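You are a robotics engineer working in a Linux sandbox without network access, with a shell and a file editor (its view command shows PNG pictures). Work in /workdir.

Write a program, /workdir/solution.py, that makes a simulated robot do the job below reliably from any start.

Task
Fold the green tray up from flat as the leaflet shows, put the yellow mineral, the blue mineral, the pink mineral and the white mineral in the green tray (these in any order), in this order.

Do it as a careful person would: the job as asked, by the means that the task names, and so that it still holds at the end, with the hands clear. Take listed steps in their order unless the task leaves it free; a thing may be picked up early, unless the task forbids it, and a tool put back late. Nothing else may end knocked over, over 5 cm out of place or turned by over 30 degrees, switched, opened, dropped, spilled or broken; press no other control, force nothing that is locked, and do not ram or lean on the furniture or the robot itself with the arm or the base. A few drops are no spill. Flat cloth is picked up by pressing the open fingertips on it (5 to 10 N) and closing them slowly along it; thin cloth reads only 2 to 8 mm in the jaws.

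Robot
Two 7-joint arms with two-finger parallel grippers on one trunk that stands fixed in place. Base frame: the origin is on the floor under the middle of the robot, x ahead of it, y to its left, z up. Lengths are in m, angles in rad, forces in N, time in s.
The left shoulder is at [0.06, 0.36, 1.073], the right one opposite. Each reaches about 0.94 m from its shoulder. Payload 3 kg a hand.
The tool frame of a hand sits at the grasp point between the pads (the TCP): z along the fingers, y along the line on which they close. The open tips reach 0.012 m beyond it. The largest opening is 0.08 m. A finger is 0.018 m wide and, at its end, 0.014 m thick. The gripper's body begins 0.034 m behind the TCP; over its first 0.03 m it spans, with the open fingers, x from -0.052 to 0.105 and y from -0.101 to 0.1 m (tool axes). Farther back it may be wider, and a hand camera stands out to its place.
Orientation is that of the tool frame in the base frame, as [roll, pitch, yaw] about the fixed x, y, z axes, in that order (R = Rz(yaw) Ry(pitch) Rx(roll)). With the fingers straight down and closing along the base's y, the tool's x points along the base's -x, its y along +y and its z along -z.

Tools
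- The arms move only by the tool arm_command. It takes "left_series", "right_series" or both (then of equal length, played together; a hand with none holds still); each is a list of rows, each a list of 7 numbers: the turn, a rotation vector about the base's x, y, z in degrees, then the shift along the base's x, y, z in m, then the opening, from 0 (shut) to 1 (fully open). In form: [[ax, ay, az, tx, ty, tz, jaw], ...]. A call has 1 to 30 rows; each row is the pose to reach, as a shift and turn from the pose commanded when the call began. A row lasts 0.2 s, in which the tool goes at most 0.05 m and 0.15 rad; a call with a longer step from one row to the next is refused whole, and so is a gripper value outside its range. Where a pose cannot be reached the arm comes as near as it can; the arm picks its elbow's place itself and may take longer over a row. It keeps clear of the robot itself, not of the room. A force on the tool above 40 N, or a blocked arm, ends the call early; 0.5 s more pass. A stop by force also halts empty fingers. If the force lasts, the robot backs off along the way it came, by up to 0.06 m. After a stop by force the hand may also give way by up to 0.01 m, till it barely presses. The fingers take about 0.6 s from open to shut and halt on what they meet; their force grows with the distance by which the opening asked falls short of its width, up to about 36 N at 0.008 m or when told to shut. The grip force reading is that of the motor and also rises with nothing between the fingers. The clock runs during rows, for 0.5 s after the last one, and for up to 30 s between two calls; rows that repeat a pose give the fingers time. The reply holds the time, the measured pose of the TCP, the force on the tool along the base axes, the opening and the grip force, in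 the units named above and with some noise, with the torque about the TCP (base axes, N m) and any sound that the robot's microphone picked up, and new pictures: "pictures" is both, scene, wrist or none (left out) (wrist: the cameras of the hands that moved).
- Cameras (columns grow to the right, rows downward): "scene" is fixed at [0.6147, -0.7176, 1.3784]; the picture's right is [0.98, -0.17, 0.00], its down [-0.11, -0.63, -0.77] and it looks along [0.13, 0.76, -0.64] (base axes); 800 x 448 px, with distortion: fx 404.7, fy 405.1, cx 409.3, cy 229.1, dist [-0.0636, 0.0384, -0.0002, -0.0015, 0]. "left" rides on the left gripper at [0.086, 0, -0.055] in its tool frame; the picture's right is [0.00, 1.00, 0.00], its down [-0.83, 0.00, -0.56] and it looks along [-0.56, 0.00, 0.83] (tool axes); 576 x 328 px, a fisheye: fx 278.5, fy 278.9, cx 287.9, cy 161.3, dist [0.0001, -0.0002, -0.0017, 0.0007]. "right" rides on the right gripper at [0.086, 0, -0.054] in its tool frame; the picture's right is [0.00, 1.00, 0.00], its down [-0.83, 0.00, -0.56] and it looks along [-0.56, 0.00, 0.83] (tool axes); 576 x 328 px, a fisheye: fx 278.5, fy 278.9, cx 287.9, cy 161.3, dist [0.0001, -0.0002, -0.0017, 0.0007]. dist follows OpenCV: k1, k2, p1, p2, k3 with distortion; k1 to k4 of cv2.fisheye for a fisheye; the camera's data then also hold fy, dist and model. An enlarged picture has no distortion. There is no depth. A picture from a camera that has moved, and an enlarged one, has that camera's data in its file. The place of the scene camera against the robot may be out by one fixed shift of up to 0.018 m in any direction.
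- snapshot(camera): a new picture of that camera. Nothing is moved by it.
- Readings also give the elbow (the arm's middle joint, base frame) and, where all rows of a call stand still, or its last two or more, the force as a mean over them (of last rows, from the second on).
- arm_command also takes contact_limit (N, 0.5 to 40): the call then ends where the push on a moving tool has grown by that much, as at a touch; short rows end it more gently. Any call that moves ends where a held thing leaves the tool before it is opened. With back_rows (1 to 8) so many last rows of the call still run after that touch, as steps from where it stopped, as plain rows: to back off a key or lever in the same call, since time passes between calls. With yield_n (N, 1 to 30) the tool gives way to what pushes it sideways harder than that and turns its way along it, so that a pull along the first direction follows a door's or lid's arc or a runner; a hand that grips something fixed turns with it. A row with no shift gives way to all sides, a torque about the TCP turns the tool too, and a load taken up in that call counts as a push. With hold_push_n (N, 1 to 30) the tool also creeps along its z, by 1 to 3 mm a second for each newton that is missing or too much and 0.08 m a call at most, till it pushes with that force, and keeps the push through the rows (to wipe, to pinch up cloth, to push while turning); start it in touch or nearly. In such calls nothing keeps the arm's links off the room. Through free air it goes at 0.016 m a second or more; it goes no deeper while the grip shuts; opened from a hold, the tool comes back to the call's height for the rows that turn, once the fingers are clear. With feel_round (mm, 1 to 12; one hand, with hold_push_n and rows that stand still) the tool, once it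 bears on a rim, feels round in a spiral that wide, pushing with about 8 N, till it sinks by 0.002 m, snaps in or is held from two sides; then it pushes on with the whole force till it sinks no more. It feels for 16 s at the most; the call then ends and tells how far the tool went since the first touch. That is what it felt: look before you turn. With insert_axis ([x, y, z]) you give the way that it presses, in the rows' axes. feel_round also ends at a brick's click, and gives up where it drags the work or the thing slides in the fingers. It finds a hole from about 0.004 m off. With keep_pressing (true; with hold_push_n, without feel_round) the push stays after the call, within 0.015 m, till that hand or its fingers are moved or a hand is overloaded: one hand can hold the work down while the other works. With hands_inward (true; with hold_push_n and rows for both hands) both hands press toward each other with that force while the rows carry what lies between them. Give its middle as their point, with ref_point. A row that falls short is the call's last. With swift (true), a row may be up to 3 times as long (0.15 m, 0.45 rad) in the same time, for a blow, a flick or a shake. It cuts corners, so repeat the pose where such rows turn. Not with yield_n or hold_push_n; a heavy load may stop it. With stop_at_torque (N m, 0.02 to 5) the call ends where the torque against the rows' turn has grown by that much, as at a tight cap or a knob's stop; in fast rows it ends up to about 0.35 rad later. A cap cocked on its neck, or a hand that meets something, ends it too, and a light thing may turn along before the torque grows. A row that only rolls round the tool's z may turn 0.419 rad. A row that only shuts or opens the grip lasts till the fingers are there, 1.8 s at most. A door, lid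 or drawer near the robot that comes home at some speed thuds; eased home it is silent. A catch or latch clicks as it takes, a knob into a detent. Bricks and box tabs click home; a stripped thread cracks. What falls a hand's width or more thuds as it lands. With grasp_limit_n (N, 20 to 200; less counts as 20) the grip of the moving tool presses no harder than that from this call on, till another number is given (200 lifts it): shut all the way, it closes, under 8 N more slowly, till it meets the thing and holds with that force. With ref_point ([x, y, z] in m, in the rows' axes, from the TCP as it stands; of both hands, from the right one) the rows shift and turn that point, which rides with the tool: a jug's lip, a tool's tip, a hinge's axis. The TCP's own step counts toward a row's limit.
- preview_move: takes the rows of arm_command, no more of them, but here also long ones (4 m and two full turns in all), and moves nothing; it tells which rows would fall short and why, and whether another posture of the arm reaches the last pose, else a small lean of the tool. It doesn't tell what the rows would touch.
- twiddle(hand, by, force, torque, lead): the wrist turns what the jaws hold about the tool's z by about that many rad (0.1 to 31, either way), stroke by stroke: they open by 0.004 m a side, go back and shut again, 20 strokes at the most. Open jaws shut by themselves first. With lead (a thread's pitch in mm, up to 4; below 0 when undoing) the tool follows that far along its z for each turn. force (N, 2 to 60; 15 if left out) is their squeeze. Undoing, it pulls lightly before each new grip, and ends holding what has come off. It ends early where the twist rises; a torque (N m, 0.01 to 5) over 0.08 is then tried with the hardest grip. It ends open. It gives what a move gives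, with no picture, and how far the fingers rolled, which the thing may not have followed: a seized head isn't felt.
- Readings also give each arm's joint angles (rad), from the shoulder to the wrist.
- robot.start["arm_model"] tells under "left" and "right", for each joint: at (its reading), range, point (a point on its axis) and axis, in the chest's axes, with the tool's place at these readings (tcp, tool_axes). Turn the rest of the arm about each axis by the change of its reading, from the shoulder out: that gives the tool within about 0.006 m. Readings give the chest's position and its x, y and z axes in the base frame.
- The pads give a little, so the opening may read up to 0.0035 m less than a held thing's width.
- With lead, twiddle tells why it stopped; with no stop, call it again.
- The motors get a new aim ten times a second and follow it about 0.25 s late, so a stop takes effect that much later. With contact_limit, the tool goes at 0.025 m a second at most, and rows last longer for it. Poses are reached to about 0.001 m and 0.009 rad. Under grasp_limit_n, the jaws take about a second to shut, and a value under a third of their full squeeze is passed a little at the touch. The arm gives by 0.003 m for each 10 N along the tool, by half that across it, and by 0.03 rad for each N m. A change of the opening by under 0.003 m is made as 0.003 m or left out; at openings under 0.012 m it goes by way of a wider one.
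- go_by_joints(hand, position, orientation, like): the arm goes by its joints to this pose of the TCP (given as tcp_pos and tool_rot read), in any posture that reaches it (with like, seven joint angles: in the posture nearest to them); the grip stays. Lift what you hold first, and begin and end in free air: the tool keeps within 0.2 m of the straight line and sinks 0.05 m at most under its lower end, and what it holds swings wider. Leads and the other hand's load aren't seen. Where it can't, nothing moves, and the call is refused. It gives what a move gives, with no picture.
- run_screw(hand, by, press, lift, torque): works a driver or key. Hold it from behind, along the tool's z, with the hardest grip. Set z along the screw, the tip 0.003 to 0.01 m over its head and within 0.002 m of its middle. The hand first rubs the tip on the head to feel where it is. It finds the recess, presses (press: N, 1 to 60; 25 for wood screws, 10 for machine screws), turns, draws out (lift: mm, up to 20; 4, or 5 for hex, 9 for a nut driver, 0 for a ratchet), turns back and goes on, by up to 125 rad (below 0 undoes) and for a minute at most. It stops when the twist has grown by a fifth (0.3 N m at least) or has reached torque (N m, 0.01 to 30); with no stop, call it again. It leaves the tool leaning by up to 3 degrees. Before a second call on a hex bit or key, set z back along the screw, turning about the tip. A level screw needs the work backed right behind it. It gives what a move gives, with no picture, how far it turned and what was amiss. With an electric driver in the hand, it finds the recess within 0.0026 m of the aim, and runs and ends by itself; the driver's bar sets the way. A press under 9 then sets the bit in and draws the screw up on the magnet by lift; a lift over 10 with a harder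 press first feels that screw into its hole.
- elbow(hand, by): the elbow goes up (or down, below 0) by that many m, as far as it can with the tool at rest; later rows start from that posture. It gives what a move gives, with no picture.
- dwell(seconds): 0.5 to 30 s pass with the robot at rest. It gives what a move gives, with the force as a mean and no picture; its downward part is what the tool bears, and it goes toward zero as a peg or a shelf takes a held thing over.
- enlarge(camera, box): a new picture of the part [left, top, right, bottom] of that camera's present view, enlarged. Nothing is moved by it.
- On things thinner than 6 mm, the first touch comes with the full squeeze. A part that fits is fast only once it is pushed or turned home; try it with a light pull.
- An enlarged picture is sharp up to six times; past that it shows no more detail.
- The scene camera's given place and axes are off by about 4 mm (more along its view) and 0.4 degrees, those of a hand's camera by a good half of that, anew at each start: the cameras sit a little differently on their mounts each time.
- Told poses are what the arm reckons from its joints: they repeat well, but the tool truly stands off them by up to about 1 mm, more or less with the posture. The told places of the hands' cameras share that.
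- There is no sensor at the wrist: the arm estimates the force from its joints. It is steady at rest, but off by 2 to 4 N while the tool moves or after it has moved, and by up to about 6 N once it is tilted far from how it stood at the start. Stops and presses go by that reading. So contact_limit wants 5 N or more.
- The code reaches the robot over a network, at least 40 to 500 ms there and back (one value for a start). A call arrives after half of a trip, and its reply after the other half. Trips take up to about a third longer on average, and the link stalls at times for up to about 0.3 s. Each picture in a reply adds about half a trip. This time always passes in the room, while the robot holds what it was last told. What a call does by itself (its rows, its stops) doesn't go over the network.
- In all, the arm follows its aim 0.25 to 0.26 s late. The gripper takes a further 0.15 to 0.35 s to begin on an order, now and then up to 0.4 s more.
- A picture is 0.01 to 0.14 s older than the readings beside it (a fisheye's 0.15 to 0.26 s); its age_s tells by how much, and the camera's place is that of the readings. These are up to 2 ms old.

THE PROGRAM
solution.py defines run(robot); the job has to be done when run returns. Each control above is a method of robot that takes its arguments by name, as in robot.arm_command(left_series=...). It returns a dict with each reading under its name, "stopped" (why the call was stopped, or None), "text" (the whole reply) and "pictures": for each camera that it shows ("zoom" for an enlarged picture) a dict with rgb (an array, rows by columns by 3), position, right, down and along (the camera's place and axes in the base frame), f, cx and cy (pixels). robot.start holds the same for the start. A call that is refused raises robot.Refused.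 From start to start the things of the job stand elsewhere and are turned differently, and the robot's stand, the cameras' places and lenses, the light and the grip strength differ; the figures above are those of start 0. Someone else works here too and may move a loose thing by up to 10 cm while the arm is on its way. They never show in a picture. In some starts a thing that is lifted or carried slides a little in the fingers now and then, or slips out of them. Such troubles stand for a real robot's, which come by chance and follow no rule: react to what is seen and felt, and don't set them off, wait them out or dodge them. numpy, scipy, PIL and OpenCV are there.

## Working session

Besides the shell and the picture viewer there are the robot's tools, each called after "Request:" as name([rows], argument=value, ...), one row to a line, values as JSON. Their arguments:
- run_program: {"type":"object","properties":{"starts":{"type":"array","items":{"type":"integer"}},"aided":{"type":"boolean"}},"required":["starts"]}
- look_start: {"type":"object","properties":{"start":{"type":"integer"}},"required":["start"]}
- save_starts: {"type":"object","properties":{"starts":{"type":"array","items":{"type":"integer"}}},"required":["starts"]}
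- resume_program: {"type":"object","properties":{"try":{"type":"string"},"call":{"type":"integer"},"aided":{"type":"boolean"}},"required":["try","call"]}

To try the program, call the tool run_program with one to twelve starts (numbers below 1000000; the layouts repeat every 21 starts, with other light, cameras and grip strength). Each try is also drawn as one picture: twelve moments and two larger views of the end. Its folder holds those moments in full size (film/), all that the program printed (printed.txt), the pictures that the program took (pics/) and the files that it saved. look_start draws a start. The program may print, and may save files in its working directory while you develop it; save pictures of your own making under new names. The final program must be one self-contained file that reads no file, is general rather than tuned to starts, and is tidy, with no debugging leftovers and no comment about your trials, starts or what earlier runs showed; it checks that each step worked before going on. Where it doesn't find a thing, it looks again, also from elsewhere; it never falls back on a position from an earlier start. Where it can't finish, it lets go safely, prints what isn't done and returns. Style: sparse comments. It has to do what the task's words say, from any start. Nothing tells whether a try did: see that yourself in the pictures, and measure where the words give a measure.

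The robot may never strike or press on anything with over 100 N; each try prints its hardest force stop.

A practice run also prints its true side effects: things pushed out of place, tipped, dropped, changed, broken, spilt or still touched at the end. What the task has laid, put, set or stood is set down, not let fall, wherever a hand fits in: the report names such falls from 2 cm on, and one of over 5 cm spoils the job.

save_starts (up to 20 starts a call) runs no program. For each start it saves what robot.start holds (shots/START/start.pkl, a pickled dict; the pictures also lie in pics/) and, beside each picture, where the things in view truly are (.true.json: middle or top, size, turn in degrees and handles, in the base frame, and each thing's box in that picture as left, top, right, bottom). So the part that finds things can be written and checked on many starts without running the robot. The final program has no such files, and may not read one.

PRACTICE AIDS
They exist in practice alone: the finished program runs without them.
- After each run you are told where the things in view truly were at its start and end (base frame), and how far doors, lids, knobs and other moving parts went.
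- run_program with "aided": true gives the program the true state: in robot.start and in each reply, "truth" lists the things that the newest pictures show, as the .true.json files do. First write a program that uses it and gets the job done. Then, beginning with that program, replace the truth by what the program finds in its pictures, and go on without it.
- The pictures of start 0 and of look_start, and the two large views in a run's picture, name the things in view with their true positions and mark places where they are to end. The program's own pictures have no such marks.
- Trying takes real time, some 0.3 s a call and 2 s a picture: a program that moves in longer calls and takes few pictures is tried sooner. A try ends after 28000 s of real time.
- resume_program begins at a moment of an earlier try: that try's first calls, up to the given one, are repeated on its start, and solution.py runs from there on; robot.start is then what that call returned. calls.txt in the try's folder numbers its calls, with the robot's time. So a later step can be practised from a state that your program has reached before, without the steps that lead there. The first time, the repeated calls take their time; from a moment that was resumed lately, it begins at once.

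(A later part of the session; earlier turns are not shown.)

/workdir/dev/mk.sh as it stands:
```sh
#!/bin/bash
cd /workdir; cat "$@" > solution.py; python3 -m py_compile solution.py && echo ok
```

Request:
run_program(starts=[21,23,24,40,47,30])

```text
start 21: the program ran to its end; ended at 758 s after 295 calls; force stops 0; side effects: none; picture: runs/069_start21/film.png
truly, at the start (base frame, m): green tray middle [0.706, -0.058, 0.741], turned -87.0 degrees; yellow mineral middle [0.582, 0.138, 0.758], turned -100.0 degrees; green tray inside top [0.71, -0.058, 0.743], turned -87.0 degrees; blue mineral middle [0.725, 0.27, 0.759], turned -111.0 degrees; pink mineral middle [0.62, -0.371, 0.759], turned -134.0 degrees; white mineral middle [0.807, -0.287, 0.759], turned -75.0 degrees; green tray left inner wall middle [0.699, 0.114, 0.741], turned to 0.0 degrees (shut 90.0, open 0.0); green tray left wall top middle [0.7, 0.087, 0.741], turned to 0.0 degrees (shut 90.0, open 0.0); green tray left outer wall middle [0.701, 0.06, 0.741], turned to 0.0 degrees (shut 90.0, open 0.0); green tray left front ear middle [0.617, 0.055, 0.741], turned to 0.0 degrees (shut 90.0, open 0.0); green tray right front ear middle [0.627, -0.178, 0.741], turned to 0.0 degrees (shut 90.0, open 0.0); green tray left back ear middle [0.785, 0.063, 0.741], turned to 0.0 degrees (shut 90.0, open 0.0); green tray right wall top middle [0.713, -0.202, 0.741], turned to 0.0 degrees (shut 90.0, open 0.0); green tray right inner wall middle [0.714, -0.229, 0.741], turned to 0.0 degrees (shut 90.0, open 0.0); green tray right outer wall middle [0.711, -0.175, 0.741], turned to 0.0 degrees (shut 90.0, open 0.0); green tray front wall middle [0.621, -0.062, 0.741], turned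 to 0.0 degrees (shut 90.0, open 0.0)
truly, at the end (base frame, m): green tray middle [0.619, -0.04, 0.741], turned -88.0 degrees; yellow mineral middle [0.644, -0.04, 0.761], turned -89.0 degrees; green tray inside top [0.623, -0.04, 0.743], turned -88.0 degrees; blue mineral middle [0.592, -0.041, 0.762], turned -88.0 degrees; pink mineral middle [0.622, -0.091, 0.762], turned 3.0 degrees; white mineral middle [0.618, 0.009, 0.762], turned 4.0 degrees; green tray right wall top middle [0.623, -0.13, 0.79], turned to 89.6 degrees (shut 90.0, open 0.0); green tray left wall top middle [0.616, 0.05, 0.79], turned to 88.4 degrees (shut 90.0, open 0.0); green tray right outer wall middle [0.623, -0.134, 0.766], turned to 89.4 degrees (shut 90.0, open 0.0); green tray right inner wall middle [0.623, -0.126, 0.766], turned to 89.5 degrees (shut 90.0, open 0.0); green tray left outer wall middle [0.616, 0.053, 0.766], turned to 89.4 degrees (shut 90.0, open 0.0); green tray left inner wall middle [0.616, 0.046, 0.766], turned to 90.8 degrees (shut 90.0, open 0.0); green tray front wall middle [0.558, -0.042, 0.766], turned to 89.4 degrees (shut 90.0, open 0.0); green tray back wall middle [0.681, -0.038, 0.766], turned to 89.4 degrees (shut 90.0, open 0.0)
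truly, parts that move: green tray left inner wall turns from 90 (shut) to 0 (open) degrees: 0 at the start, 0 to 110.1 on the way, 90.8 at the end; green tray left wall top turns from 90 (shut) to 0 (open) degrees: 0 at the start, 0 to 99.2 on the way, 88.4 at the end; green tray left outer wall turns from 90 (shut) to 0 (open) degrees: 0 at the start, 0 to 91.5 on the way, 89.4 at the end; green tray left front ear turns from 90 (shut) to 0 (open) degrees: 0 at the start, -16.4 to 153.2 on the way, 89.5 at the end; green tray right front ear turns from 90 (shut) to 0 (open) degrees: 0 at the start, -16.4 to 158.6 on the way, 89.5 at the end; green tray left back ear turns from 90 (shut) to 0 (open) degrees: 0 at the start, -20.2 to 149.7 on the way, 89.5 at the end; green tray right wall top turns from 90 (shut) to 0 (open) degrees: 0 at the start, 0 to 99.2 on the way, 89.6 at the end; green tray right inner wall turns from 90 (shut) to 0 (open) degrees: 0 at the start, 0 to 106.7 on the way, 89.5 at the end
The tray is folded and holds all four minerals.

start 23: the program ran to its end; ended at 836 s after 322 calls; force stops 1, the hardest at 40 N; side effects: none; picture: runs/069_start23/film.png
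truly, at the start (base frame, m): green tray middle [0.693, -0.039, 0.741], turned -54.0 degrees; yellow mineral middle [0.628, 0.283, 0.758], turned -55.0 degrees; green tray inside top [0.696, -0.037, 0.743], turned -54.0 degrees; blue mineral middle [0.854, 0.174, 0.759], turned -137.0 degrees; pink mineral middle [0.648, -0.351, 0.759], turned -105.0 degrees; white mineral middle [0.752, -0.311, 0.759], turned -91.0 degrees; green tray right front ear middle [0.694, -0.183, 0.741], turned to 0.0 degrees (shut 90.0, open 0.0); green tray front wall middle [0.624, -0.09, 0.741], turned to 0.0 degrees (shut 90.0, open 0.0); green tray right outer wall middle [0.763, -0.134, 0.741], turned to 0.0 degrees (shut 90.0, open 0.0); green tray right wall top middle [0.779, -0.156, 0.741], turned to 0.0 degrees (shut 90.0, open 0.0); green tray right inner wall middle [0.795, -0.177, 0.741], turned to 0.0 degrees (shut 90.0, open 0.0); green tray left inner wall middle [0.591, 0.099, 0.741], turned to 0.0 degrees (shut 90.0, open 0.0); green tray left wall top middle [0.607, 0.078, 0.741], turned to 0.0 degrees (shut 90.0, open 0.0); green tray left back ear middle [0.692, 0.105, 0.741], turned to 0.0 degrees (shut 90.0, open 0.0); green tray left outer wall middle [0.623, 0.056, 0.741], turned to 0.0 degrees (shut 90.0, open 0.0); green tray left front ear middle [0.556, 0.005, 0.741], turned to 0.0 degrees (shut 90.0, open 0.0)
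truly, at the end (base frame, m): green tray middle [0.611, -0.045, 0.741], turned -90.0 degrees; yellow mineral middle [0.636, -0.046, 0.761], turned -91.0 degrees; green tray inside top [0.615, -0.045, 0.743], turned -90.0 degrees; blue mineral middle [0.585, -0.044, 0.762], turned 179.0 degrees; pink mineral middle [0.611, -0.094, 0.762], turned -1.0 degrees; white mineral middle [0.612, 0.004, 0.762], turned -1.0 degrees; green tray right wall top middle [0.611, -0.135, 0.789], turned to 90.6 degrees (shut 90.0, open 0.0); green tray left wall top middle [0.611, 0.045, 0.79], turned to 88.8 degrees (shut 90.0, open 0.0); green tray right outer wall middle [0.611, -0.139, 0.766], turned to 89.4 degrees (shut 90.0, open 0.0); green tray right inner wall middle [0.611, -0.132, 0.766], turned to 88.6 degrees (shut 90.0, open 0.0); green tray left outer wall middle [0.612, 0.048, 0.766], turned to 89.4 degrees (shut 90.0, open 0.0); green tray left inner wall middle [0.611, 0.041, 0.766], turned to 90.3 degrees (shut 90.0, open 0.0); green tray front wall middle [0.55, -0.045, 0.766], turned to 89.4 degrees (shut 90.0, open 0.0); green tray back wall middle [0.673, -0.045, 0.766], turned to 89.4 degrees (shut 90.0, open 0.0)
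truly, parts that move: green tray right front ear turns from 90 (shut) to 0 (open) degrees: 0 at the start, -14.5 to 154.9 on the way, 89.5 at the end; green tray front wall turns from 90 (shut) to 0 (open) degrees: 0 at the start, -0.3 to 141.4 on the way, 89.4 at the end; green tray right outer wall turns from 90 (shut) to 0 (open) degrees: 0 at the start, 0 to 90.6 on the way, 89.4 at the end; green tray right wall top turns from 90 (shut) to 0 (open) degrees: 0 at the start, -1.5 to 98.8 on the way, 90.6 at the end; green tray right inner wall turns from 90 (shut) to 0 (open) degrees: 0 at the start, -1.2 to 106 on the way, 88.6 at the end; green tray left inner wall turns from 90 (shut) to 0 (open) degrees: 0 at the start, 0 to 109 on the way, 90.3 at the end; green tray left wall top turns from 90 (shut) to 0 (open) degrees: 0 at the start, 0 to 98.4 on the way, 88.8 at the end; green tray left back ear turns from 90 (shut) to 0 (open) degrees: 0 at the start, -20.4 to 150.6 on the way, 89.5 at the end
Trying to raise the front wall: a hand met something.
The tray is folded and holds all four minerals.

start 24: the program ran to its end; ended at 952 s after 342 calls; force stops 0; side effects: none; picture: runs/069_start24/film.png
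truly, at the start (base frame, m): green tray middle [0.693, -0.069, 0.741], turned -76.0 degrees; yellow mineral middle [0.687, 0.261, 0.758], turned -109.0 degrees; green tray inside top [0.697, -0.068, 0.743], turned -76.0 degrees; blue mineral middle [0.802, 0.24, 0.759], turned -131.0 degrees; pink mineral middle [0.594, -0.311, 0.759], turned -77.0 degrees; white mineral middle [0.756, -0.285, 0.759], turned -97.0 degrees; green tray left inner wall middle [0.652, 0.098, 0.741], turned to 0.0 degrees (shut 90.0, open 0.0); green tray left front ear middle [0.583, 0.025, 0.741], turned to 0.0 degrees (shut 90.0, open 0.0); green tray left wall top middle [0.659, 0.072, 0.741], turned to 0.0 degrees (shut 90.0, open 0.0); green tray left outer wall middle [0.665, 0.046, 0.741], turned to 0.0 degrees (shut 90.0, open 0.0); green tray right front ear middle [0.638, -0.202, 0.741], turned to 0.0 degrees (shut 90.0, open 0.0); green tray left back ear middle [0.747, 0.065, 0.741], turned to 0.0 degrees (shut 90.0, open 0.0); green tray front wall middle [0.609, -0.089, 0.741], turned to 0.0 degrees (shut 90.0, open 0.0); green tray right wall top middle [0.727, -0.21, 0.741], turned to 0.0 degrees (shut 90.0, open 0.0); green tray right outer wall middle [0.72, -0.183, 0.741], turned to 0.0 degrees (shut 90.0, open 0.0); green tray right inner wall middle [0.733, -0.236, 0.741], turned to 0.0 degrees (shut 90.0, open 0.0)
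truly, at the end (base frame, m): green tray middle [0.615, -0.043, 0.741], turned -89.0 degrees; yellow mineral middle [0.641, -0.042, 0.761], turned -90.0 degrees; green tray inside top [0.619, -0.043, 0.743], turned -89.0 degrees; blue mineral middle [0.589, -0.044, 0.762], turned -89.0 degrees; pink mineral middle [0.616, -0.093, 0.762], turned 1.0 degrees; white mineral middle [0.615, 0.008, 0.762], turned 1.0 degrees; green tray right wall top middle [0.617, -0.133, 0.79], turned to 89.9 degrees (shut 90.0, open 0.0); green tray left wall top middle [0.614, 0.048, 0.79], turned to 87.9 degrees (shut 90.0, open 0.0); green tray right outer wall middle [0.617, -0.136, 0.766], turned to 89.4 degrees (shut 90.0, open 0.0); green tray right front ear middle [0.582, -0.133, 0.765], turned to 89.5 degrees (shut 90.0, open 0.0); green tray right inner wall middle [0.617, -0.129, 0.766], turned to 89.2 degrees (shut 90.0, open 0.0); green tray right back ear middle [0.651, -0.132, 0.765], turned to 89.5 degrees (shut 90.0, open 0.0); green tray left outer wall middle [0.614, 0.051, 0.766], turned to 89.4 degrees (shut 90.0, open 0.0); green tray left inner wall middle [0.614, 0.044, 0.766], turned to 91.2 degrees (shut 90.0, open 0.0); green tray front wall middle [0.554, -0.043, 0.766], turned to 89.4 degrees (shut 90.0, open 0.0); green tray back wall middle [0.677, -0.042, 0.766], turned to 89.4 degrees (shut 90.0, open 0.0)
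truly, parts that move: green tray left inner wall turns from 90 (shut) to 0 (open) degrees: 0 at the start, 0 to 109.7 on the way, 91.2 at the end; green tray left front ear turns from 90 (shut) to 0 (open) degrees: 0 at the start, -13.7 to 152.6 on the way, 89.5 at the end; green tray left wall top turns from 90 (shut) to 0 (open) degrees: 0 at the start, 0 to 99.4 on the way, 87.9 at the end; green tray left outer wall turns from 90 (shut) to 0 (open) degrees: 0 at the start, 0 to 91 on the way, 89.4 at the end; green tray right front ear turns from 90 (shut) to 0 (open) degrees: 0 at the start, -13.7 to 154.7 on the way, 89.5 at the end; green tray left back ear turns from 90 (shut) to 0 (open) degrees: 0 at the start, -20.9 to 150.6 on the way, 89.5 at the end; green tray front wall turns from 90 (shut) to 0 (open) degrees: 0 at the start, -0.2 to 141 on the way, 89.4 at the end; green tray right wall top turns from 90 (shut) to 0 (open) degrees: 0 at the start, 0 to 99.1 on the way, 89.9 at the end
Trying to put the blue mineral in the tray: the jaws have not got its base.
The tray is folded and holds all four minerals.

start 40: the program ran to its end; ended at 900 s after 318 calls; force stops 0; side effects: none; picture: runs/069_start40/film.png
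truly, at the start (base frame, m): green tray middle [0.701, -0.092, 0.741], turned -103.0 degrees; yellow mineral middle [0.632, 0.218, 0.758], turned -74.0 degrees; green tray inside top [0.705, -0.092, 0.743], turned -103.0 degrees; blue mineral middle [0.764, 0.247, 0.759], turned -120.0 degrees; pink mineral middle [0.657, -0.324, 0.759], turned -79.0 degrees; white mineral middle [0.915, -0.279, 0.759], turned -89.0 degrees; green tray right inner wall middle [0.663, -0.259, 0.741], turned to 0.0 degrees (shut 90.0, open 0.0); green tray right wall top middle [0.669, -0.233, 0.741], turned to 0.0 degrees (shut 90.0, open 0.0); green tray right front ear middle [0.593, -0.187, 0.741], turned to 0.0 degrees (shut 90.0, open 0.0); green tray right outer wall middle [0.675, -0.206, 0.741], turned to 0.0 degrees (shut 90.0, open 0.0); green tray right back ear middle [0.758, -0.224, 0.741], turned to 0.0 degrees (shut 90.0, open 0.0); green tray front wall middle [0.617, -0.073, 0.741], turned to 0.0 degrees (shut 90.0, open 0.0); green tray back wall middle [0.784, -0.11, 0.741], turned to -0.0 degrees (shut 90.0, open 0.0); green tray left inner wall middle [0.738, 0.076, 0.741], turned to 0.0 degrees (shut 90.0, open 0.0); green tray left front ear middle [0.644, 0.041, 0.741], turned to 0.0 degrees (shut 90.0, open 0.0); green tray left wall top middle [0.732, 0.05, 0.741], turned to 0.0 degrees (shut 90.0, open 0.0)
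truly, at the end (base frame, m): green tray middle [0.618, -0.042, 0.741], turned -89.0 degrees; yellow mineral middle [0.644, -0.041, 0.761], turned -90.0 degrees; green tray inside top [0.622, -0.042, 0.743], turned -89.0 degrees; blue mineral middle [0.59, -0.041, 0.762], turned -90.0 degrees; pink mineral middle [0.618, -0.092, 0.762], turned 2.0 degrees; white mineral middle [0.617, 0.009, 0.762], turned 1.0 degrees; green tray right wall top middle [0.619, -0.132, 0.79], turned to 89.9 degrees (shut 90.0, open 0.0); green tray left wall top middle [0.617, 0.048, 0.79], turned to 89.0 degrees (shut 90.0, open 0.0); green tray right outer wall middle [0.619, -0.135, 0.766], turned to 89.4 degrees (shut 90.0, open 0.0); green tray right inner wall middle [0.619, -0.128, 0.766], turned to 89.3 degrees (shut 90.0, open 0.0); green tray left outer wall middle [0.617, 0.052, 0.766], turned to 89.4 degrees (shut 90.0, open 0.0); green tray left inner wall middle [0.617, 0.045, 0.766], turned to 90.1 degrees (shut 90.0, open 0.0); green tray front wall middle [0.556, -0.042, 0.766], turned to 89.4 degrees (shut 90.0, open 0.0); green tray back wall middle [0.679, -0.041, 0.766], turned to 89.4 degrees (shut 90.0, open 0.0)
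truly, parts that move: green tray right inner wall turns from 90 (shut) to 0 (open) degrees: 0 at the start, 0 to 107.3 on the way, 89.3 at the end; green tray right wall top turns from 90 (shut) to 0 (open) degrees: 0 at the start, 0 to 98.7 on the way, 89.9 at the end; green tray right front ear turns from 90 (shut) to 0 (open) degrees: 0 at the start, -16.7 to 157.6 on the way, 89.5 at the end; green tray right outer wall turns from 90 (shut) to 0 (open) degrees: 0 at the start, 0 to 90.6 on the way, 89.4 at the end; green tray right back ear turns from 90 (shut) to 0 (open) degrees: 0 at the start, -21.8 to 151.3 on the way, 89.5 at the end; green tray front wall turns from 90 (shut) to 0 (open) degrees: 0 at the start, -0.3 to 141.9 on the way, 89.4 at the end; green tray back wall turns from 90 (shut) to 0 (open) degrees: -0 at the start, -0 to 143.8 on the way, 89.4 at the end; green tray left inner wall turns from 90 (shut) to 0 (open) degrees: 0 at the start, 0 to 110.1 on the way, 90.1 at the end
Trying to put the white mineral in the tray: a finger came down on something.
The tray is folded and holds all four minerals.

start 47: the program ran to its end; ended at 913 s after 300 calls; force stops 0; side effects: none; picture: runs/069_start47/film.png
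truly, at the start (base frame, m): green tray middle [0.734, -0.029, 0.741], turned -101.0 degrees; yellow mineral middle [0.587, 0.151, 0.758], turned -57.0 degrees; green tray inside top [0.738, -0.03, 0.743], turned -101.0 degrees; blue mineral middle [0.892, 0.123, 0.759], turned -85.0 degrees; pink mineral middle [0.6, -0.26, 0.759], turned -123.0 degrees; white mineral middle [0.747, -0.314, 0.759], turned -39.0 degrees; green tray right front ear middle [0.629, -0.127, 0.741], turned to 0.0 degrees (shut 90.0, open 0.0); green tray right inner wall middle [0.7, -0.197, 0.741], turned to 0.0 degrees (shut 90.0, open 0.0); green tray right wall top middle [0.706, -0.171, 0.741], turned to 0.0 degrees (shut 90.0, open 0.0); green tray right outer wall middle [0.711, -0.144, 0.741], turned to 0.0 degrees (shut 90.0, open 0.0); green tray left front ear middle [0.674, 0.102, 0.741], turned to 0.0 degrees (shut 90.0, open 0.0); green tray front wall middle [0.65, -0.012, 0.741], turned to 0.0 degrees (shut 90.0, open 0.0); green tray right back ear middle [0.794, -0.16, 0.741], turned to 0.0 degrees (shut 90.0, open 0.0); green tray left inner wall middle [0.768, 0.139, 0.741], turned to 0.0 degrees (shut 90.0, open 0.0); green tray left wall top middle [0.762, 0.113, 0.741], turned to 0.0 degrees (shut 90.0, open 0.0); green tray left outer wall middle [0.757, 0.086, 0.741], turned to 0.0 degrees (shut 90.0, open 0.0)
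truly, at the end (base frame, m): green tray middle [0.615, -0.044, 0.741], turned -89.0 degrees; yellow mineral middle [0.641, -0.044, 0.761], turned -89.0 degrees; green tray inside top [0.619, -0.044, 0.743], turned -89.0 degrees; blue mineral middle [0.588, -0.046, 0.762], turned -89.0 degrees; pink mineral middle [0.616, -0.093, 0.762], turned 0.0 degrees; white mineral middle [0.614, 0.008, 0.762], turned 90.0 degrees; green tray right wall top middle [0.616, -0.135, 0.789], turned to 90.9 degrees (shut 90.0, open 0.0); green tray left wall top middle [0.614, 0.046, 0.79], turned to 88.4 degrees (shut 90.0, open 0.0); green tray right outer wall middle [0.616, -0.138, 0.766], turned to 89.4 degrees (shut 90.0, open 0.0); green tray right inner wall middle [0.616, -0.131, 0.766], turned to 88.3 degrees (shut 90.0, open 0.0); green tray left outer wall middle [0.614, 0.049, 0.766], turned to 89.4 degrees (shut 90.0, open 0.0); green tray left front ear middle [0.579, 0.045, 0.765], turned to 89.5 degrees (shut 90.0, open 0.0); green tray left inner wall middle [0.614, 0.042, 0.766], turned to 90.8 degrees (shut 90.0, open 0.0); green tray left back ear middle [0.649, 0.046, 0.765], turned to 89.5 degrees (shut 90.0, open 0.0); green tray front wall middle [0.553, -0.045, 0.766], turned to 89.4 degrees (shut 90.0, open 0.0); green tray back wall middle [0.677, -0.044, 0.766], turned to 89.4 degrees (shut 90.0, open 0.0)
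truly, parts that move: green tray right front ear turns from 90 (shut) to 0 (open) degrees: 0 at the start, -18.7 to 154.1 on the way, 89.5 at the end; green tray right inner wall turns from 90 (shut) to 0 (open) degrees: 0 at the start, 0 to 105.9 on the way, 88.3 at the end; green tray right wall top turns from 90 (shut) to 0 (open) degrees: 0 at the start, 0 to 99.1 on the way, 90.9 at the end; green tray right outer wall turns from 90 (shut) to 0 (open) degrees: 0 at the start, 0 to 90.6 on the way, 89.4 at the end; green tray left front ear turns from 90 (shut) to 0 (open) degrees: 0 at the start, -18.7 to 152 on the way, 89.5 at the end; green tray front wall turns from 90 (shut) to 0 (open) degrees: 0 at the start, -0.3 to 142.7 on the way, 89.4 at the end; green tray right back ear turns from 90 (shut) to 0 (open) degrees: 0 at the start, -22.7 to 151.4 on the way, 89.5 at the end; green tray left inner wall turns from 90 (shut) to 0 (open) degrees: 0 at the start, 0 to 110.1 on the way, 90.8 at the end
The tray is folded and holds all four minerals.

start 30: the program ran to its end; ended at 856 s after 340 calls; force stops 0; side effects: none; picture: runs/069_start30/film.png
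truly, at the start (base frame, m): green tray middle [0.693, -0.069, 0.741], turned -70.0 degrees; yellow mineral middle [0.677, 0.29, 0.758], turned -101.0 degrees; green tray inside top [0.697, -0.067, 0.743], turned -70.0 degrees; blue mineral middle [0.815, 0.245, 0.759], turned -101.0 degrees; pink mineral middle [0.656, -0.312, 0.759], turned -120.0 degrees; white mineral middle [0.856, -0.332, 0.759], turned -101.0 degrees; green tray right front ear middle [0.653, -0.207, 0.741], turned to 0.0 degrees (shut 90.0, open 0.0); green tray left inner wall middle [0.636, 0.093, 0.741], turned to 0.0 degrees (shut 90.0, open 0.0); green tray front wall middle [0.613, -0.097, 0.741], turned to 0.0 degrees (shut 90.0, open 0.0); green tray left wall top middle [0.645, 0.068, 0.741], turned to 0.0 degrees (shut 90.0, open 0.0); green tray left front ear middle [0.575, 0.013, 0.741], turned to 0.0 degrees (shut 90.0, open 0.0); green tray left outer wall middle [0.654, 0.042, 0.741], turned to 0.0 degrees (shut 90.0, open 0.0); green tray right outer wall middle [0.733, -0.179, 0.741], turned to 0.0 degrees (shut 90.0, open 0.0); green tray right wall top middle [0.742, -0.205, 0.741], turned to 0.0 degrees (shut 90.0, open 0.0); green tray right inner wall middle [0.751, -0.23, 0.741], turned to 0.0 degrees (shut 90.0, open 0.0); green tray left back ear middle [0.734, 0.07, 0.741], turned to 0.0 degrees (shut 90.0, open 0.0)
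truly, at the end (base frame, m): green tray middle [0.62, -0.04, 0.741], turned -90.0 degrees; yellow mineral middle [0.648, -0.039, 0.761], turned -1.0 degrees; green tray inside top [0.624, -0.04, 0.743], turned -90.0 degrees; blue mineral middle [0.593, -0.04, 0.762], turned -90.0 degrees; pink mineral middle [0.62, -0.089, 0.762], turned 0.0 degrees; white mineral middle [0.621, 0.008, 0.762], turned 0.0 degrees; green tray right wall top middle [0.62, -0.13, 0.79], turned to 89.4 degrees (shut 90.0, open 0.0); green tray left wall top middle [0.62, 0.05, 0.79], turned to 88.1 degrees (shut 90.0, open 0.0); green tray right outer wall middle [0.62, -0.134, 0.766], turned to 89.4 degrees (shut 90.0, open 0.0); green tray right inner wall middle [0.62, -0.126, 0.766], turned to 89.7 degrees (shut 90.0, open 0.0); green tray left outer wall middle [0.62, 0.054, 0.766], turned to 89.4 degrees (shut 90.0, open 0.0); green tray left inner wall middle [0.62, 0.046, 0.766], turned to 91.1 degrees (shut 90.0, open 0.0); green tray front wall middle [0.558, -0.04, 0.766], turned to 89.4 degrees (shut 90.0, open 0.0); green tray back wall middle [0.682, -0.04, 0.766], turned to 89.4 degrees (shut 90.0, open 0.0)
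truly, parts that move: green tray right front ear turns from 90 (shut) to 0 (open) degrees: 0 at the start, -14.8 to 156.3 on the way, 89.5 at the end; green tray left inner wall turns from 90 (shut) to 0 (open) degrees: 0 at the start, 0 to 110.9 on the way, 91.1 at the end; green tray front wall turns from 90 (shut) to 0 (open) degrees: 0 at the start, -0.3 to 141.5 on the way, 89.4 at the end; green tray left wall top turns from 90 (shut) to 0 (open) degrees: 0 at the start, 0 to 99.1 on the way, 88.1 at the end; green tray left front ear turns from 90 (shut) to 0 (open) degrees: 0 at the start, -14.8 to 154.6 on the way, 89.5 at the end; green tray left outer wall turns from 90 (shut) to 0 (open) degrees: 0 at the start, 0 to 92 on the way, 89.4 at the end; green tray right outer wall turns from 90 (shut) to 0 (open) degrees: 0 at the start, 0 to 90.6 on the way, 89.4 at the end; green tray right wall top turns from 90 (shut) to 0 (open) degrees: 0 at the start, 0 to 98.8 on the way, 89.4 at the end
Trying to put the yellow mineral in the tray: what the hand held got away.
Trying to put the blue mineral in the tray: the jaws have not got its base.
The tray is folded and holds all four minerals.
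```

```bash
cd /workdir && cat mk.sh && ls src && wc -l src/* && cat src/g_job.py
```

```text
#!/bin/bash
cd /workdir; cat src/[a-g]_*.py "$@" > solution.py; python3 -m py_compile solution.py && echo ok $(wc -l < solution.py)
a_head.py
b_vision.py
c_find.py
d_arms.py
e_fold.py
f_minerals.py
g_job.py
z_debug.py
   86 src/a_head.py
  245 src/b_vision.py
  148 src/c_find.py
  159 src/d_arms.py
  270 src/e_fold.py
   60 src/f_minerals.py
  312 src/g_job.py
   87 src/z_debug.py
 1367 total
# ---------------------------------------------------------------- the job

# Boxes in the tray frame (u from, u to, half of v) that card and hands need to themselves.
BLANK_ROOM = ((-0.112, 0.112, 0.147), (-0.064, 0.064, 0.196))
WALL_ROOM = ((0, 0.23, 0.12),)
END_ROOM = ((-0.12, 0.12, 0.21), (-0.05, 0.05, 0.34))

# Shifts of both cameras, for further looks.
VANTAGES = ((0, 0), (0.12, 0), (0.1, 0.1), (-0.08, -0.08))


def distance_to(points, frame, boxes):
    u, v, _ = np.moveaxis(frame.local(points), -1, 0)
    return np.min([np.hypot(np.maximum(np.maximum(low - u, u - high), 0), np.maximum(abs(v) - half, 0))
                   for low, high, half in boxes], axis=0)


class Job:
    """Looks, does the first thing that is not yet done, and looks again."""

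    def __init__(self, robot):
        self.arms = Arms(robot)
        self.mounts = dict.fromkeys(SIDES, np.zeros(6))
        self.table = self.tray = None
        self.minerals = {}
        self.clicks, self.attempts, self.setbacks = Counter(), Counter(), 0

    # Looking

    def view(self, side):
        return View(self.arms.picture(side), self.mounts[side])

    def survey(self, vantage):
        """Both hands go up and look down on the table."""
        arms, (ahead, apart) = self.arms, vantage
        routes = {}
        for side in SIDES:
            eye = (0.51 + ahead, -0.03 + side * (0.21 + apart), arms.shoulder[side][2] + 0.05)
            end = camera_at(eye, 0, 65)
            routes[side] = [arms.aim[side].raised(np.clip(end.place[2] - 0.15 - arms.aim[side].place[2], 0, 0.1)), end]
        arms.travel(routes, pictures="wrist")
        views = {side: self.view(side) for side in SIDES}
        if not any(vantage):
            arms.spread_elbows()
        return views

    def inspect_ends(self, tray):
        """Ears and end walls show best from above the ends."""
        self.arms.travel({side: [camera_on(tray.point((0, 0.08 * side, 0)), -90 * side, 0.33)] for side in SIDES},
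                         pictures="wrist")
        return [self.view(side) for side in SIDES]

    def look(self, expected):
        """Find the tray and all four minerals, from other vantages too if need be."""
        close = self.inspect_ends(expected) if is_near(expected, self.bench_station(), 0.04, 20) else []
        every, tray, minerals = list(close), None, {}
        for vantage in VANTAGES:
            views = list(self.survey(vantage).values())
            every += views
            minerals = {**find_minerals(views + close, self.table), **minerals}
            if vantage == VANTAGES[-1]:
                minerals = {**find_minerals(every, self.table, glimpse=True), **minerals}
            tray = tray or fit_tray(views + close, expected, minerals.values())
            if tray and len(minerals) == len(COLOURS):
                if close and is_near(tray, expected, 0.02, 10):
                    tray = fit_tray(close, replace(tray, folds=expected.folds), minerals.values(), (0,)) or tray
                self.tray, self.minerals = tray, minerals
                return
        lost = [f"the {colour} mineral" for colour in COLOURS if colour not in minerals] + ["the tray"] * (not tray)
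        raise GiveUp(f"cannot find {' or '.join(lost)}")

    def feel_height(self, blank):
        """The table's height, from a touch on the blank."""
        pose = standing(blank, -0.02, 0, 0, 0, 0.056)
        self.arms.travel({-1: [pose.raised(HOVER)]})
        self.arms.travel({-1: [pose.raised(0.02)]}, step=0.012)
        if not self.arms.move({-1: [pose.raised(-0.025)]}, step=0.002, contact_limit=6):
            raise Setback("the blank is not where it was seen")
        height = self.arms.pose(-1).place[2] - TIP - CARD
        self.arms.move({-1: [pose.raised(0.05)]}, step=0.02)
        return height

    def get_bearings(self, vantage):
        """Measure the table, and each camera against the blank."""
        rough = find_blank(list(self.survey(vantage).values()))
        if rough is None:
            raise Setback("the blank is not to be seen")
        rough = replace(rough, origin=np.array([*rough.origin[:2], self.feel_height(rough)]))
        views = self.survey(np.minimum(vantage, 0))
        blank = fit_tray(list(views.values()), rough)
        if blank is None or not is_near(blank, rough, 0.02, 10):
            raise Setback("the blank has moved")
        pictures = {side: [views[side].picture] for side in SIDES}
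        for side in SIDES:
            self.arms.travel({-side: [camera_at(views[-side].eye - (0, 0.14 * side, 0), 0, 65)]})
            for azimuth, distance in ((-80 * side, 0.33), (20 * side, 0.27)):
                self.arms.travel({side: [camera_on(blank.origin, azimuth, distance)]}, pictures="wrist")
                pictures[side].append(self.arms.picture(side))
        self.mounts = calibrate(pictures, blank)
        self.table = find_table({side: View(pictures[side][0], self.mounts[side]) for side in SIDES}, blank.origin)
        return blank

    # Where the work is done

    def station(self, depth, offset, yaw):
        middle = np.clip((self.table.left + self.table.right) / 2, -0.06, 0.06)
        return Frame(np.array([self.table.front + depth, middle + offset, self.table.top]), yaw)

    def edge_station(self):
        """Here a corner of the front wall overhangs the table, and the arms are side by side across the blank."""
        return self.station(0.066, 0.026, -50)

    def bench_station(self):
        return self.station(0.1, 0, 0)

    def walls_stand(self):
        tray = self.tray
        return min(tray.wall(FRONT), tray.wall(BACK)) > 70 or max(tray.end(end)[0] for end in SIDES) > 20

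    def room(self, points):
        """How far points are from all that the rest of the folding will sweep."""
        tray, edge, bench = self.tray, self.edge_station(), self.bench_station()
        legs, stages = [(tray, bench)], [(bench, END_ROOM)]
        if not self.walls_stand():
            legs, stages = [(tray, edge), (edge, bench)], [(edge, WALL_ROOM), *stages]
        stages += [(between(*leg, share), BLANK_ROOM) for leg in legs for share in np.linspace(0, 1, 8)]
        return np.min([distance_to(points, frame, boxes) for frame, boxes in stages], axis=0)

    # Minerals

    def hand_for(self, place):
        return min(SIDES, key=lambda side: self.arms.stretch(side, place))

    def others(self, colour):
        return np.array([place for other, place in self.minerals.items() if other != colour])

    def in_tray(self, colour):
        u, v, _ = self.tray.local(self.minerals[colour])
        return abs(u) < HALF_U - 0.01 and abs(v) < HALF_V - 0.015

    def stretch(self, colour):
        return min(self.arms.stretch(side, self.minerals[colour]) for side in SIDES)

    def take_aim(self, colour):
        """Look at a mineral from just above it; the hand, its base, and the best way to turn the jaws."""
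        place = self.minerals[colour]
        side = self.hand_for(place)
        self.arms.step_aside(-side)
        for _ in range(3):
            above = gripping(self.arms, side, place, (0, 20, -20)[self.setbacks % 3]).opened(OPENING).raised(0.085)
            self.arms.travel({side: [above.raised(0.04), above]}, pictures="wrist")
            seen = find_minerals([self.view(side)], self.table).get(colour, place)
            shift = np.linalg.norm(seen - place)
            if not 0.03 < shift < 0.13:
                break
            place = seen
        base = fit_base(self.view(side), colour, seen if shift < 0.13 else place)
        if base is None:
            raise Setback("it is not where it was seen")
        return side, base, self.jaw_azimuth(colour, side, base)

    def jaw_azimuth(self, colour, side, base):
        """Square to the base if there is room for the fingers; far out, the hand must keep clear of the leaflet."""
        def cost(azimuth):
            fingers = Frame(base.origin, azimuth).point([(0, 0.043, 0), (0, -0.043, 0)])
            free = np.linalg.norm(fingers[:, None] - self.others(colour), axis=2).min() - 0.02
            free = min(free, distance_to(fingers, self.tray, ((-0.065, 0.065, 0.097),)).min())
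            far = base.origin[0] > self.table.front + 0.24
            return (3000 * max(0.022 - free, 0) + abs(wrap(azimuth - base.yaw, 90))
                    + 0.05 * abs(azimuth) + 2 * far * max(abs(azimuth) - 25, 0))

        return min(np.arange(-90, 91, 2.0), key=cost)

    def park(self, colour):
        """Stand a mineral on bare table, in easy reach and out of the way."""
        side, base, azimuth = self.take_aim(colour)
        table = self.table
        grid = Grid((table.front, table.right), (table.front + 0.29, table.left), table.top, 0.005)
        apart = np.linalg.norm(grid.points[:, :, None] - self.others(colour), axis=3).min(axis=2)
        score = np.minimum(np.minimum(self.room(grid.points) - 0.03, apart - 0.06), 0.025)
        score -= 0.02 * np.linalg.norm(grid.points - base.origin, axis=2)
        handy = (self.arms.stretch(side, grid.points) < EASY_REACH - 0.015) & (grid.points[..., 1] * side > -0.1)
        score[~(handy & table.holds(grid.points, 0.04))] = -1
        best = np.unravel_index(score.argmax(), score.shape)
        if score[best] < -0.01:
            raise GiveUp(f"there is no free place for the {colour} mineral")
        way = np.linspace(base.origin, grid.points[best], 20)
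        clear = np.linalg.norm(way[:, None] - self.others(colour), axis=2).min() > 0.07 and self.tray.folds.max() < 12
        move_mineral(self.arms, side, base, azimuth, Frame(way[-1], 0), 0.018 if clear else CARRY_HEIGHT)
        return self.tray

    def stow(self, colour):
        """Stand a mineral on a free place in the tray."""
        side, base, azimuth = self.take_aim(colour)
        tray = self.tray
        places = [np.array([u, side * v, CARD]) for u, v in PLACES]
        apart = [np.linalg.norm((tray.point(place) - self.others(colour))[:, :2], axis=1).min() for place in places]
        place = places[int(np.argmax(np.minimum(apart, 0.035)))]
        move_mineral(self.arms, side, base, azimuth, Frame(tray.point(place), tray.yaw - 90 * side * (place[1] != 0)))
        return tray

    # Folding

    def close_end(self, end, method):
        before = self.arms.clicks
        try:
            return method(self.arms, self.tray, end)
        finally:
            self.clicks[end] += self.arms.clicks - before

    def is_closed(self, end):
        outer, rim, inner = self.tray.end(end)
        return outer > 78 and outer + rim + inner > 250

    def folding_step(self):
        """The next step of the leaflet, as what is to be done and how; None once the tray stands."""
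        arms, tray = self.arms, self.tray
        if not self.walls_stand():
            edge, creased = self.edge_station(), tray.wall(BACK) >= 18
            if tray.wall(FRONT) < 18 and not is_near(tray, edge, *((0.018, 8) if creased else (0.008, 4))):
                return "slide the blank to the table's edge", lambda: drag(arms, tray, edge)
            if not creased and tray.wall(FRONT) < 45:
                return "crease the back wall", lambda: crease_back_wall(arms, tray)
            if tray.wall(FRONT) <= 70:
                return "raise the front wall", lambda: raise_wall(arms, tray, FRONT)
            return "raise the back wall", lambda: raise_wall(arms, tray, BACK)
        open_ends = [end for end in SIDES if not self.is_closed(end)]
        if open_ends and not is_near(tray, self.bench_station(), 0.03, 8):
            return "set the tray square on the table", lambda: carry(arms, tray, self.bench_station())
        for end in open_ends:
            sides = [side for side in (FRONT, BACK) if tray.ear(side, end) < 65]
            if sides and tray.end(end)[0] < 10:
                return f"fold the {HAND[end]} ears in", lambda: fold_ears(arms, tray, end, sides)
        for end in SIDES:
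            if tray.end(end)[0] < 22:
                return f"crease the {HAND[end]} end", lambda: crease_end(arms, tray, end)
            if end in open_ends:
                return f"roll the {HAND[end]} end in", lambda: self.close_end(end, roll_end)
            pressing = f"press the {HAND[end]} end home"
            if self.clicks[end] < TABS and self.attempts[pressing] < 2:
                return pressing, lambda: self.close_end(end, press_end)
        return None

    def next_step(self):
        folding = self.folding_step()
        in_reach = [colour for colour in COLOURS if self.stretch(colour) < FULL_REACH]
        far = [colour for colour in in_reach if self.stretch(colour) > EASY_REACH + 0.005]
        in_the_way = [colour for colour in in_reach if folding and self.room(self.minerals[colour]) < 0.025]
        for colour in far + in_the_way:
            return f"move the {colour} mineral aside", lambda: self.park(colour)
        if folding:
            return folding
        for colour in in_reach:
            if not self.in_tray(colour):
                return f"put the {colour} mineral in the tray", lambda: self.stow(colour)
        return None

    def left_to_do(self):
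        folding = ["fold the tray"] if self.tray is None or self.folding_step() else []
        return folding + [f"put the {colour} mineral in" for colour in COLOURS if folding or not self.in_tray(colour)]

    def let_go(self):
        """Ease the jaws open and draw the fingers out the way they point."""
        arms = self.arms
        arms.wait(1)
        for side in SIDES:
            pose = arms.pose(side)
            if pose.place[2] < arms.shoulder[side][2] - 0.15:
                if arms.aim[side].gap == 0 and pose.gap > 0.025:
                    with suppress(Setback):
                        arms.move({side: [arms.aim[side].raised(-0.08)]}, step=0.005, contact_limit=7)
                with suppress(Setback):
                    arms.grip(side, min(pose.gap + 0.015, OPENING))
                with suppress(Setback):
                    arms.move({side: [arms.aim[side].backed(0.06)]}, step=0.012)

    def begin(self):
        for vantage in VANTAGES:
            try:
                return self.look(self.get_bearings(vantage))
            except Setback as trouble:
                print(f"While getting its bearings: {trouble}.")
                self.let_go()
        raise GiveUp("cannot find the blank on the table")

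    def work(self):
        self.begin()
        while step := self.next_step():
            name, action = step
            self.attempts[name] += 1
            if self.attempts[name] > (12 if name.startswith("slide") or "mineral" in name else 5):
                raise GiveUp(f"cannot {name}")
            try:
                expected = action()
            except Setback as trouble:
                print(f"Trying to {name}: {trouble}.")
                expected, self.setbacks = self.tray, self.setbacks + 1
                self.let_go()
            self.look(expected)
        if self.left_to_do():
            raise GiveUp("a mineral is out of reach")


def run(robot):
    job = Job(robot)
    try:
        job.work()
        print("The tray is folded and holds all four minerals.")
    except (GiveUp, Setback, robot.Refused) as reason:
        with suppress(robot.Refused):
            job.let_go()
        print(f"Stopped: {reason}. Not done: {', '.join(job.left_to_do())}.")
```

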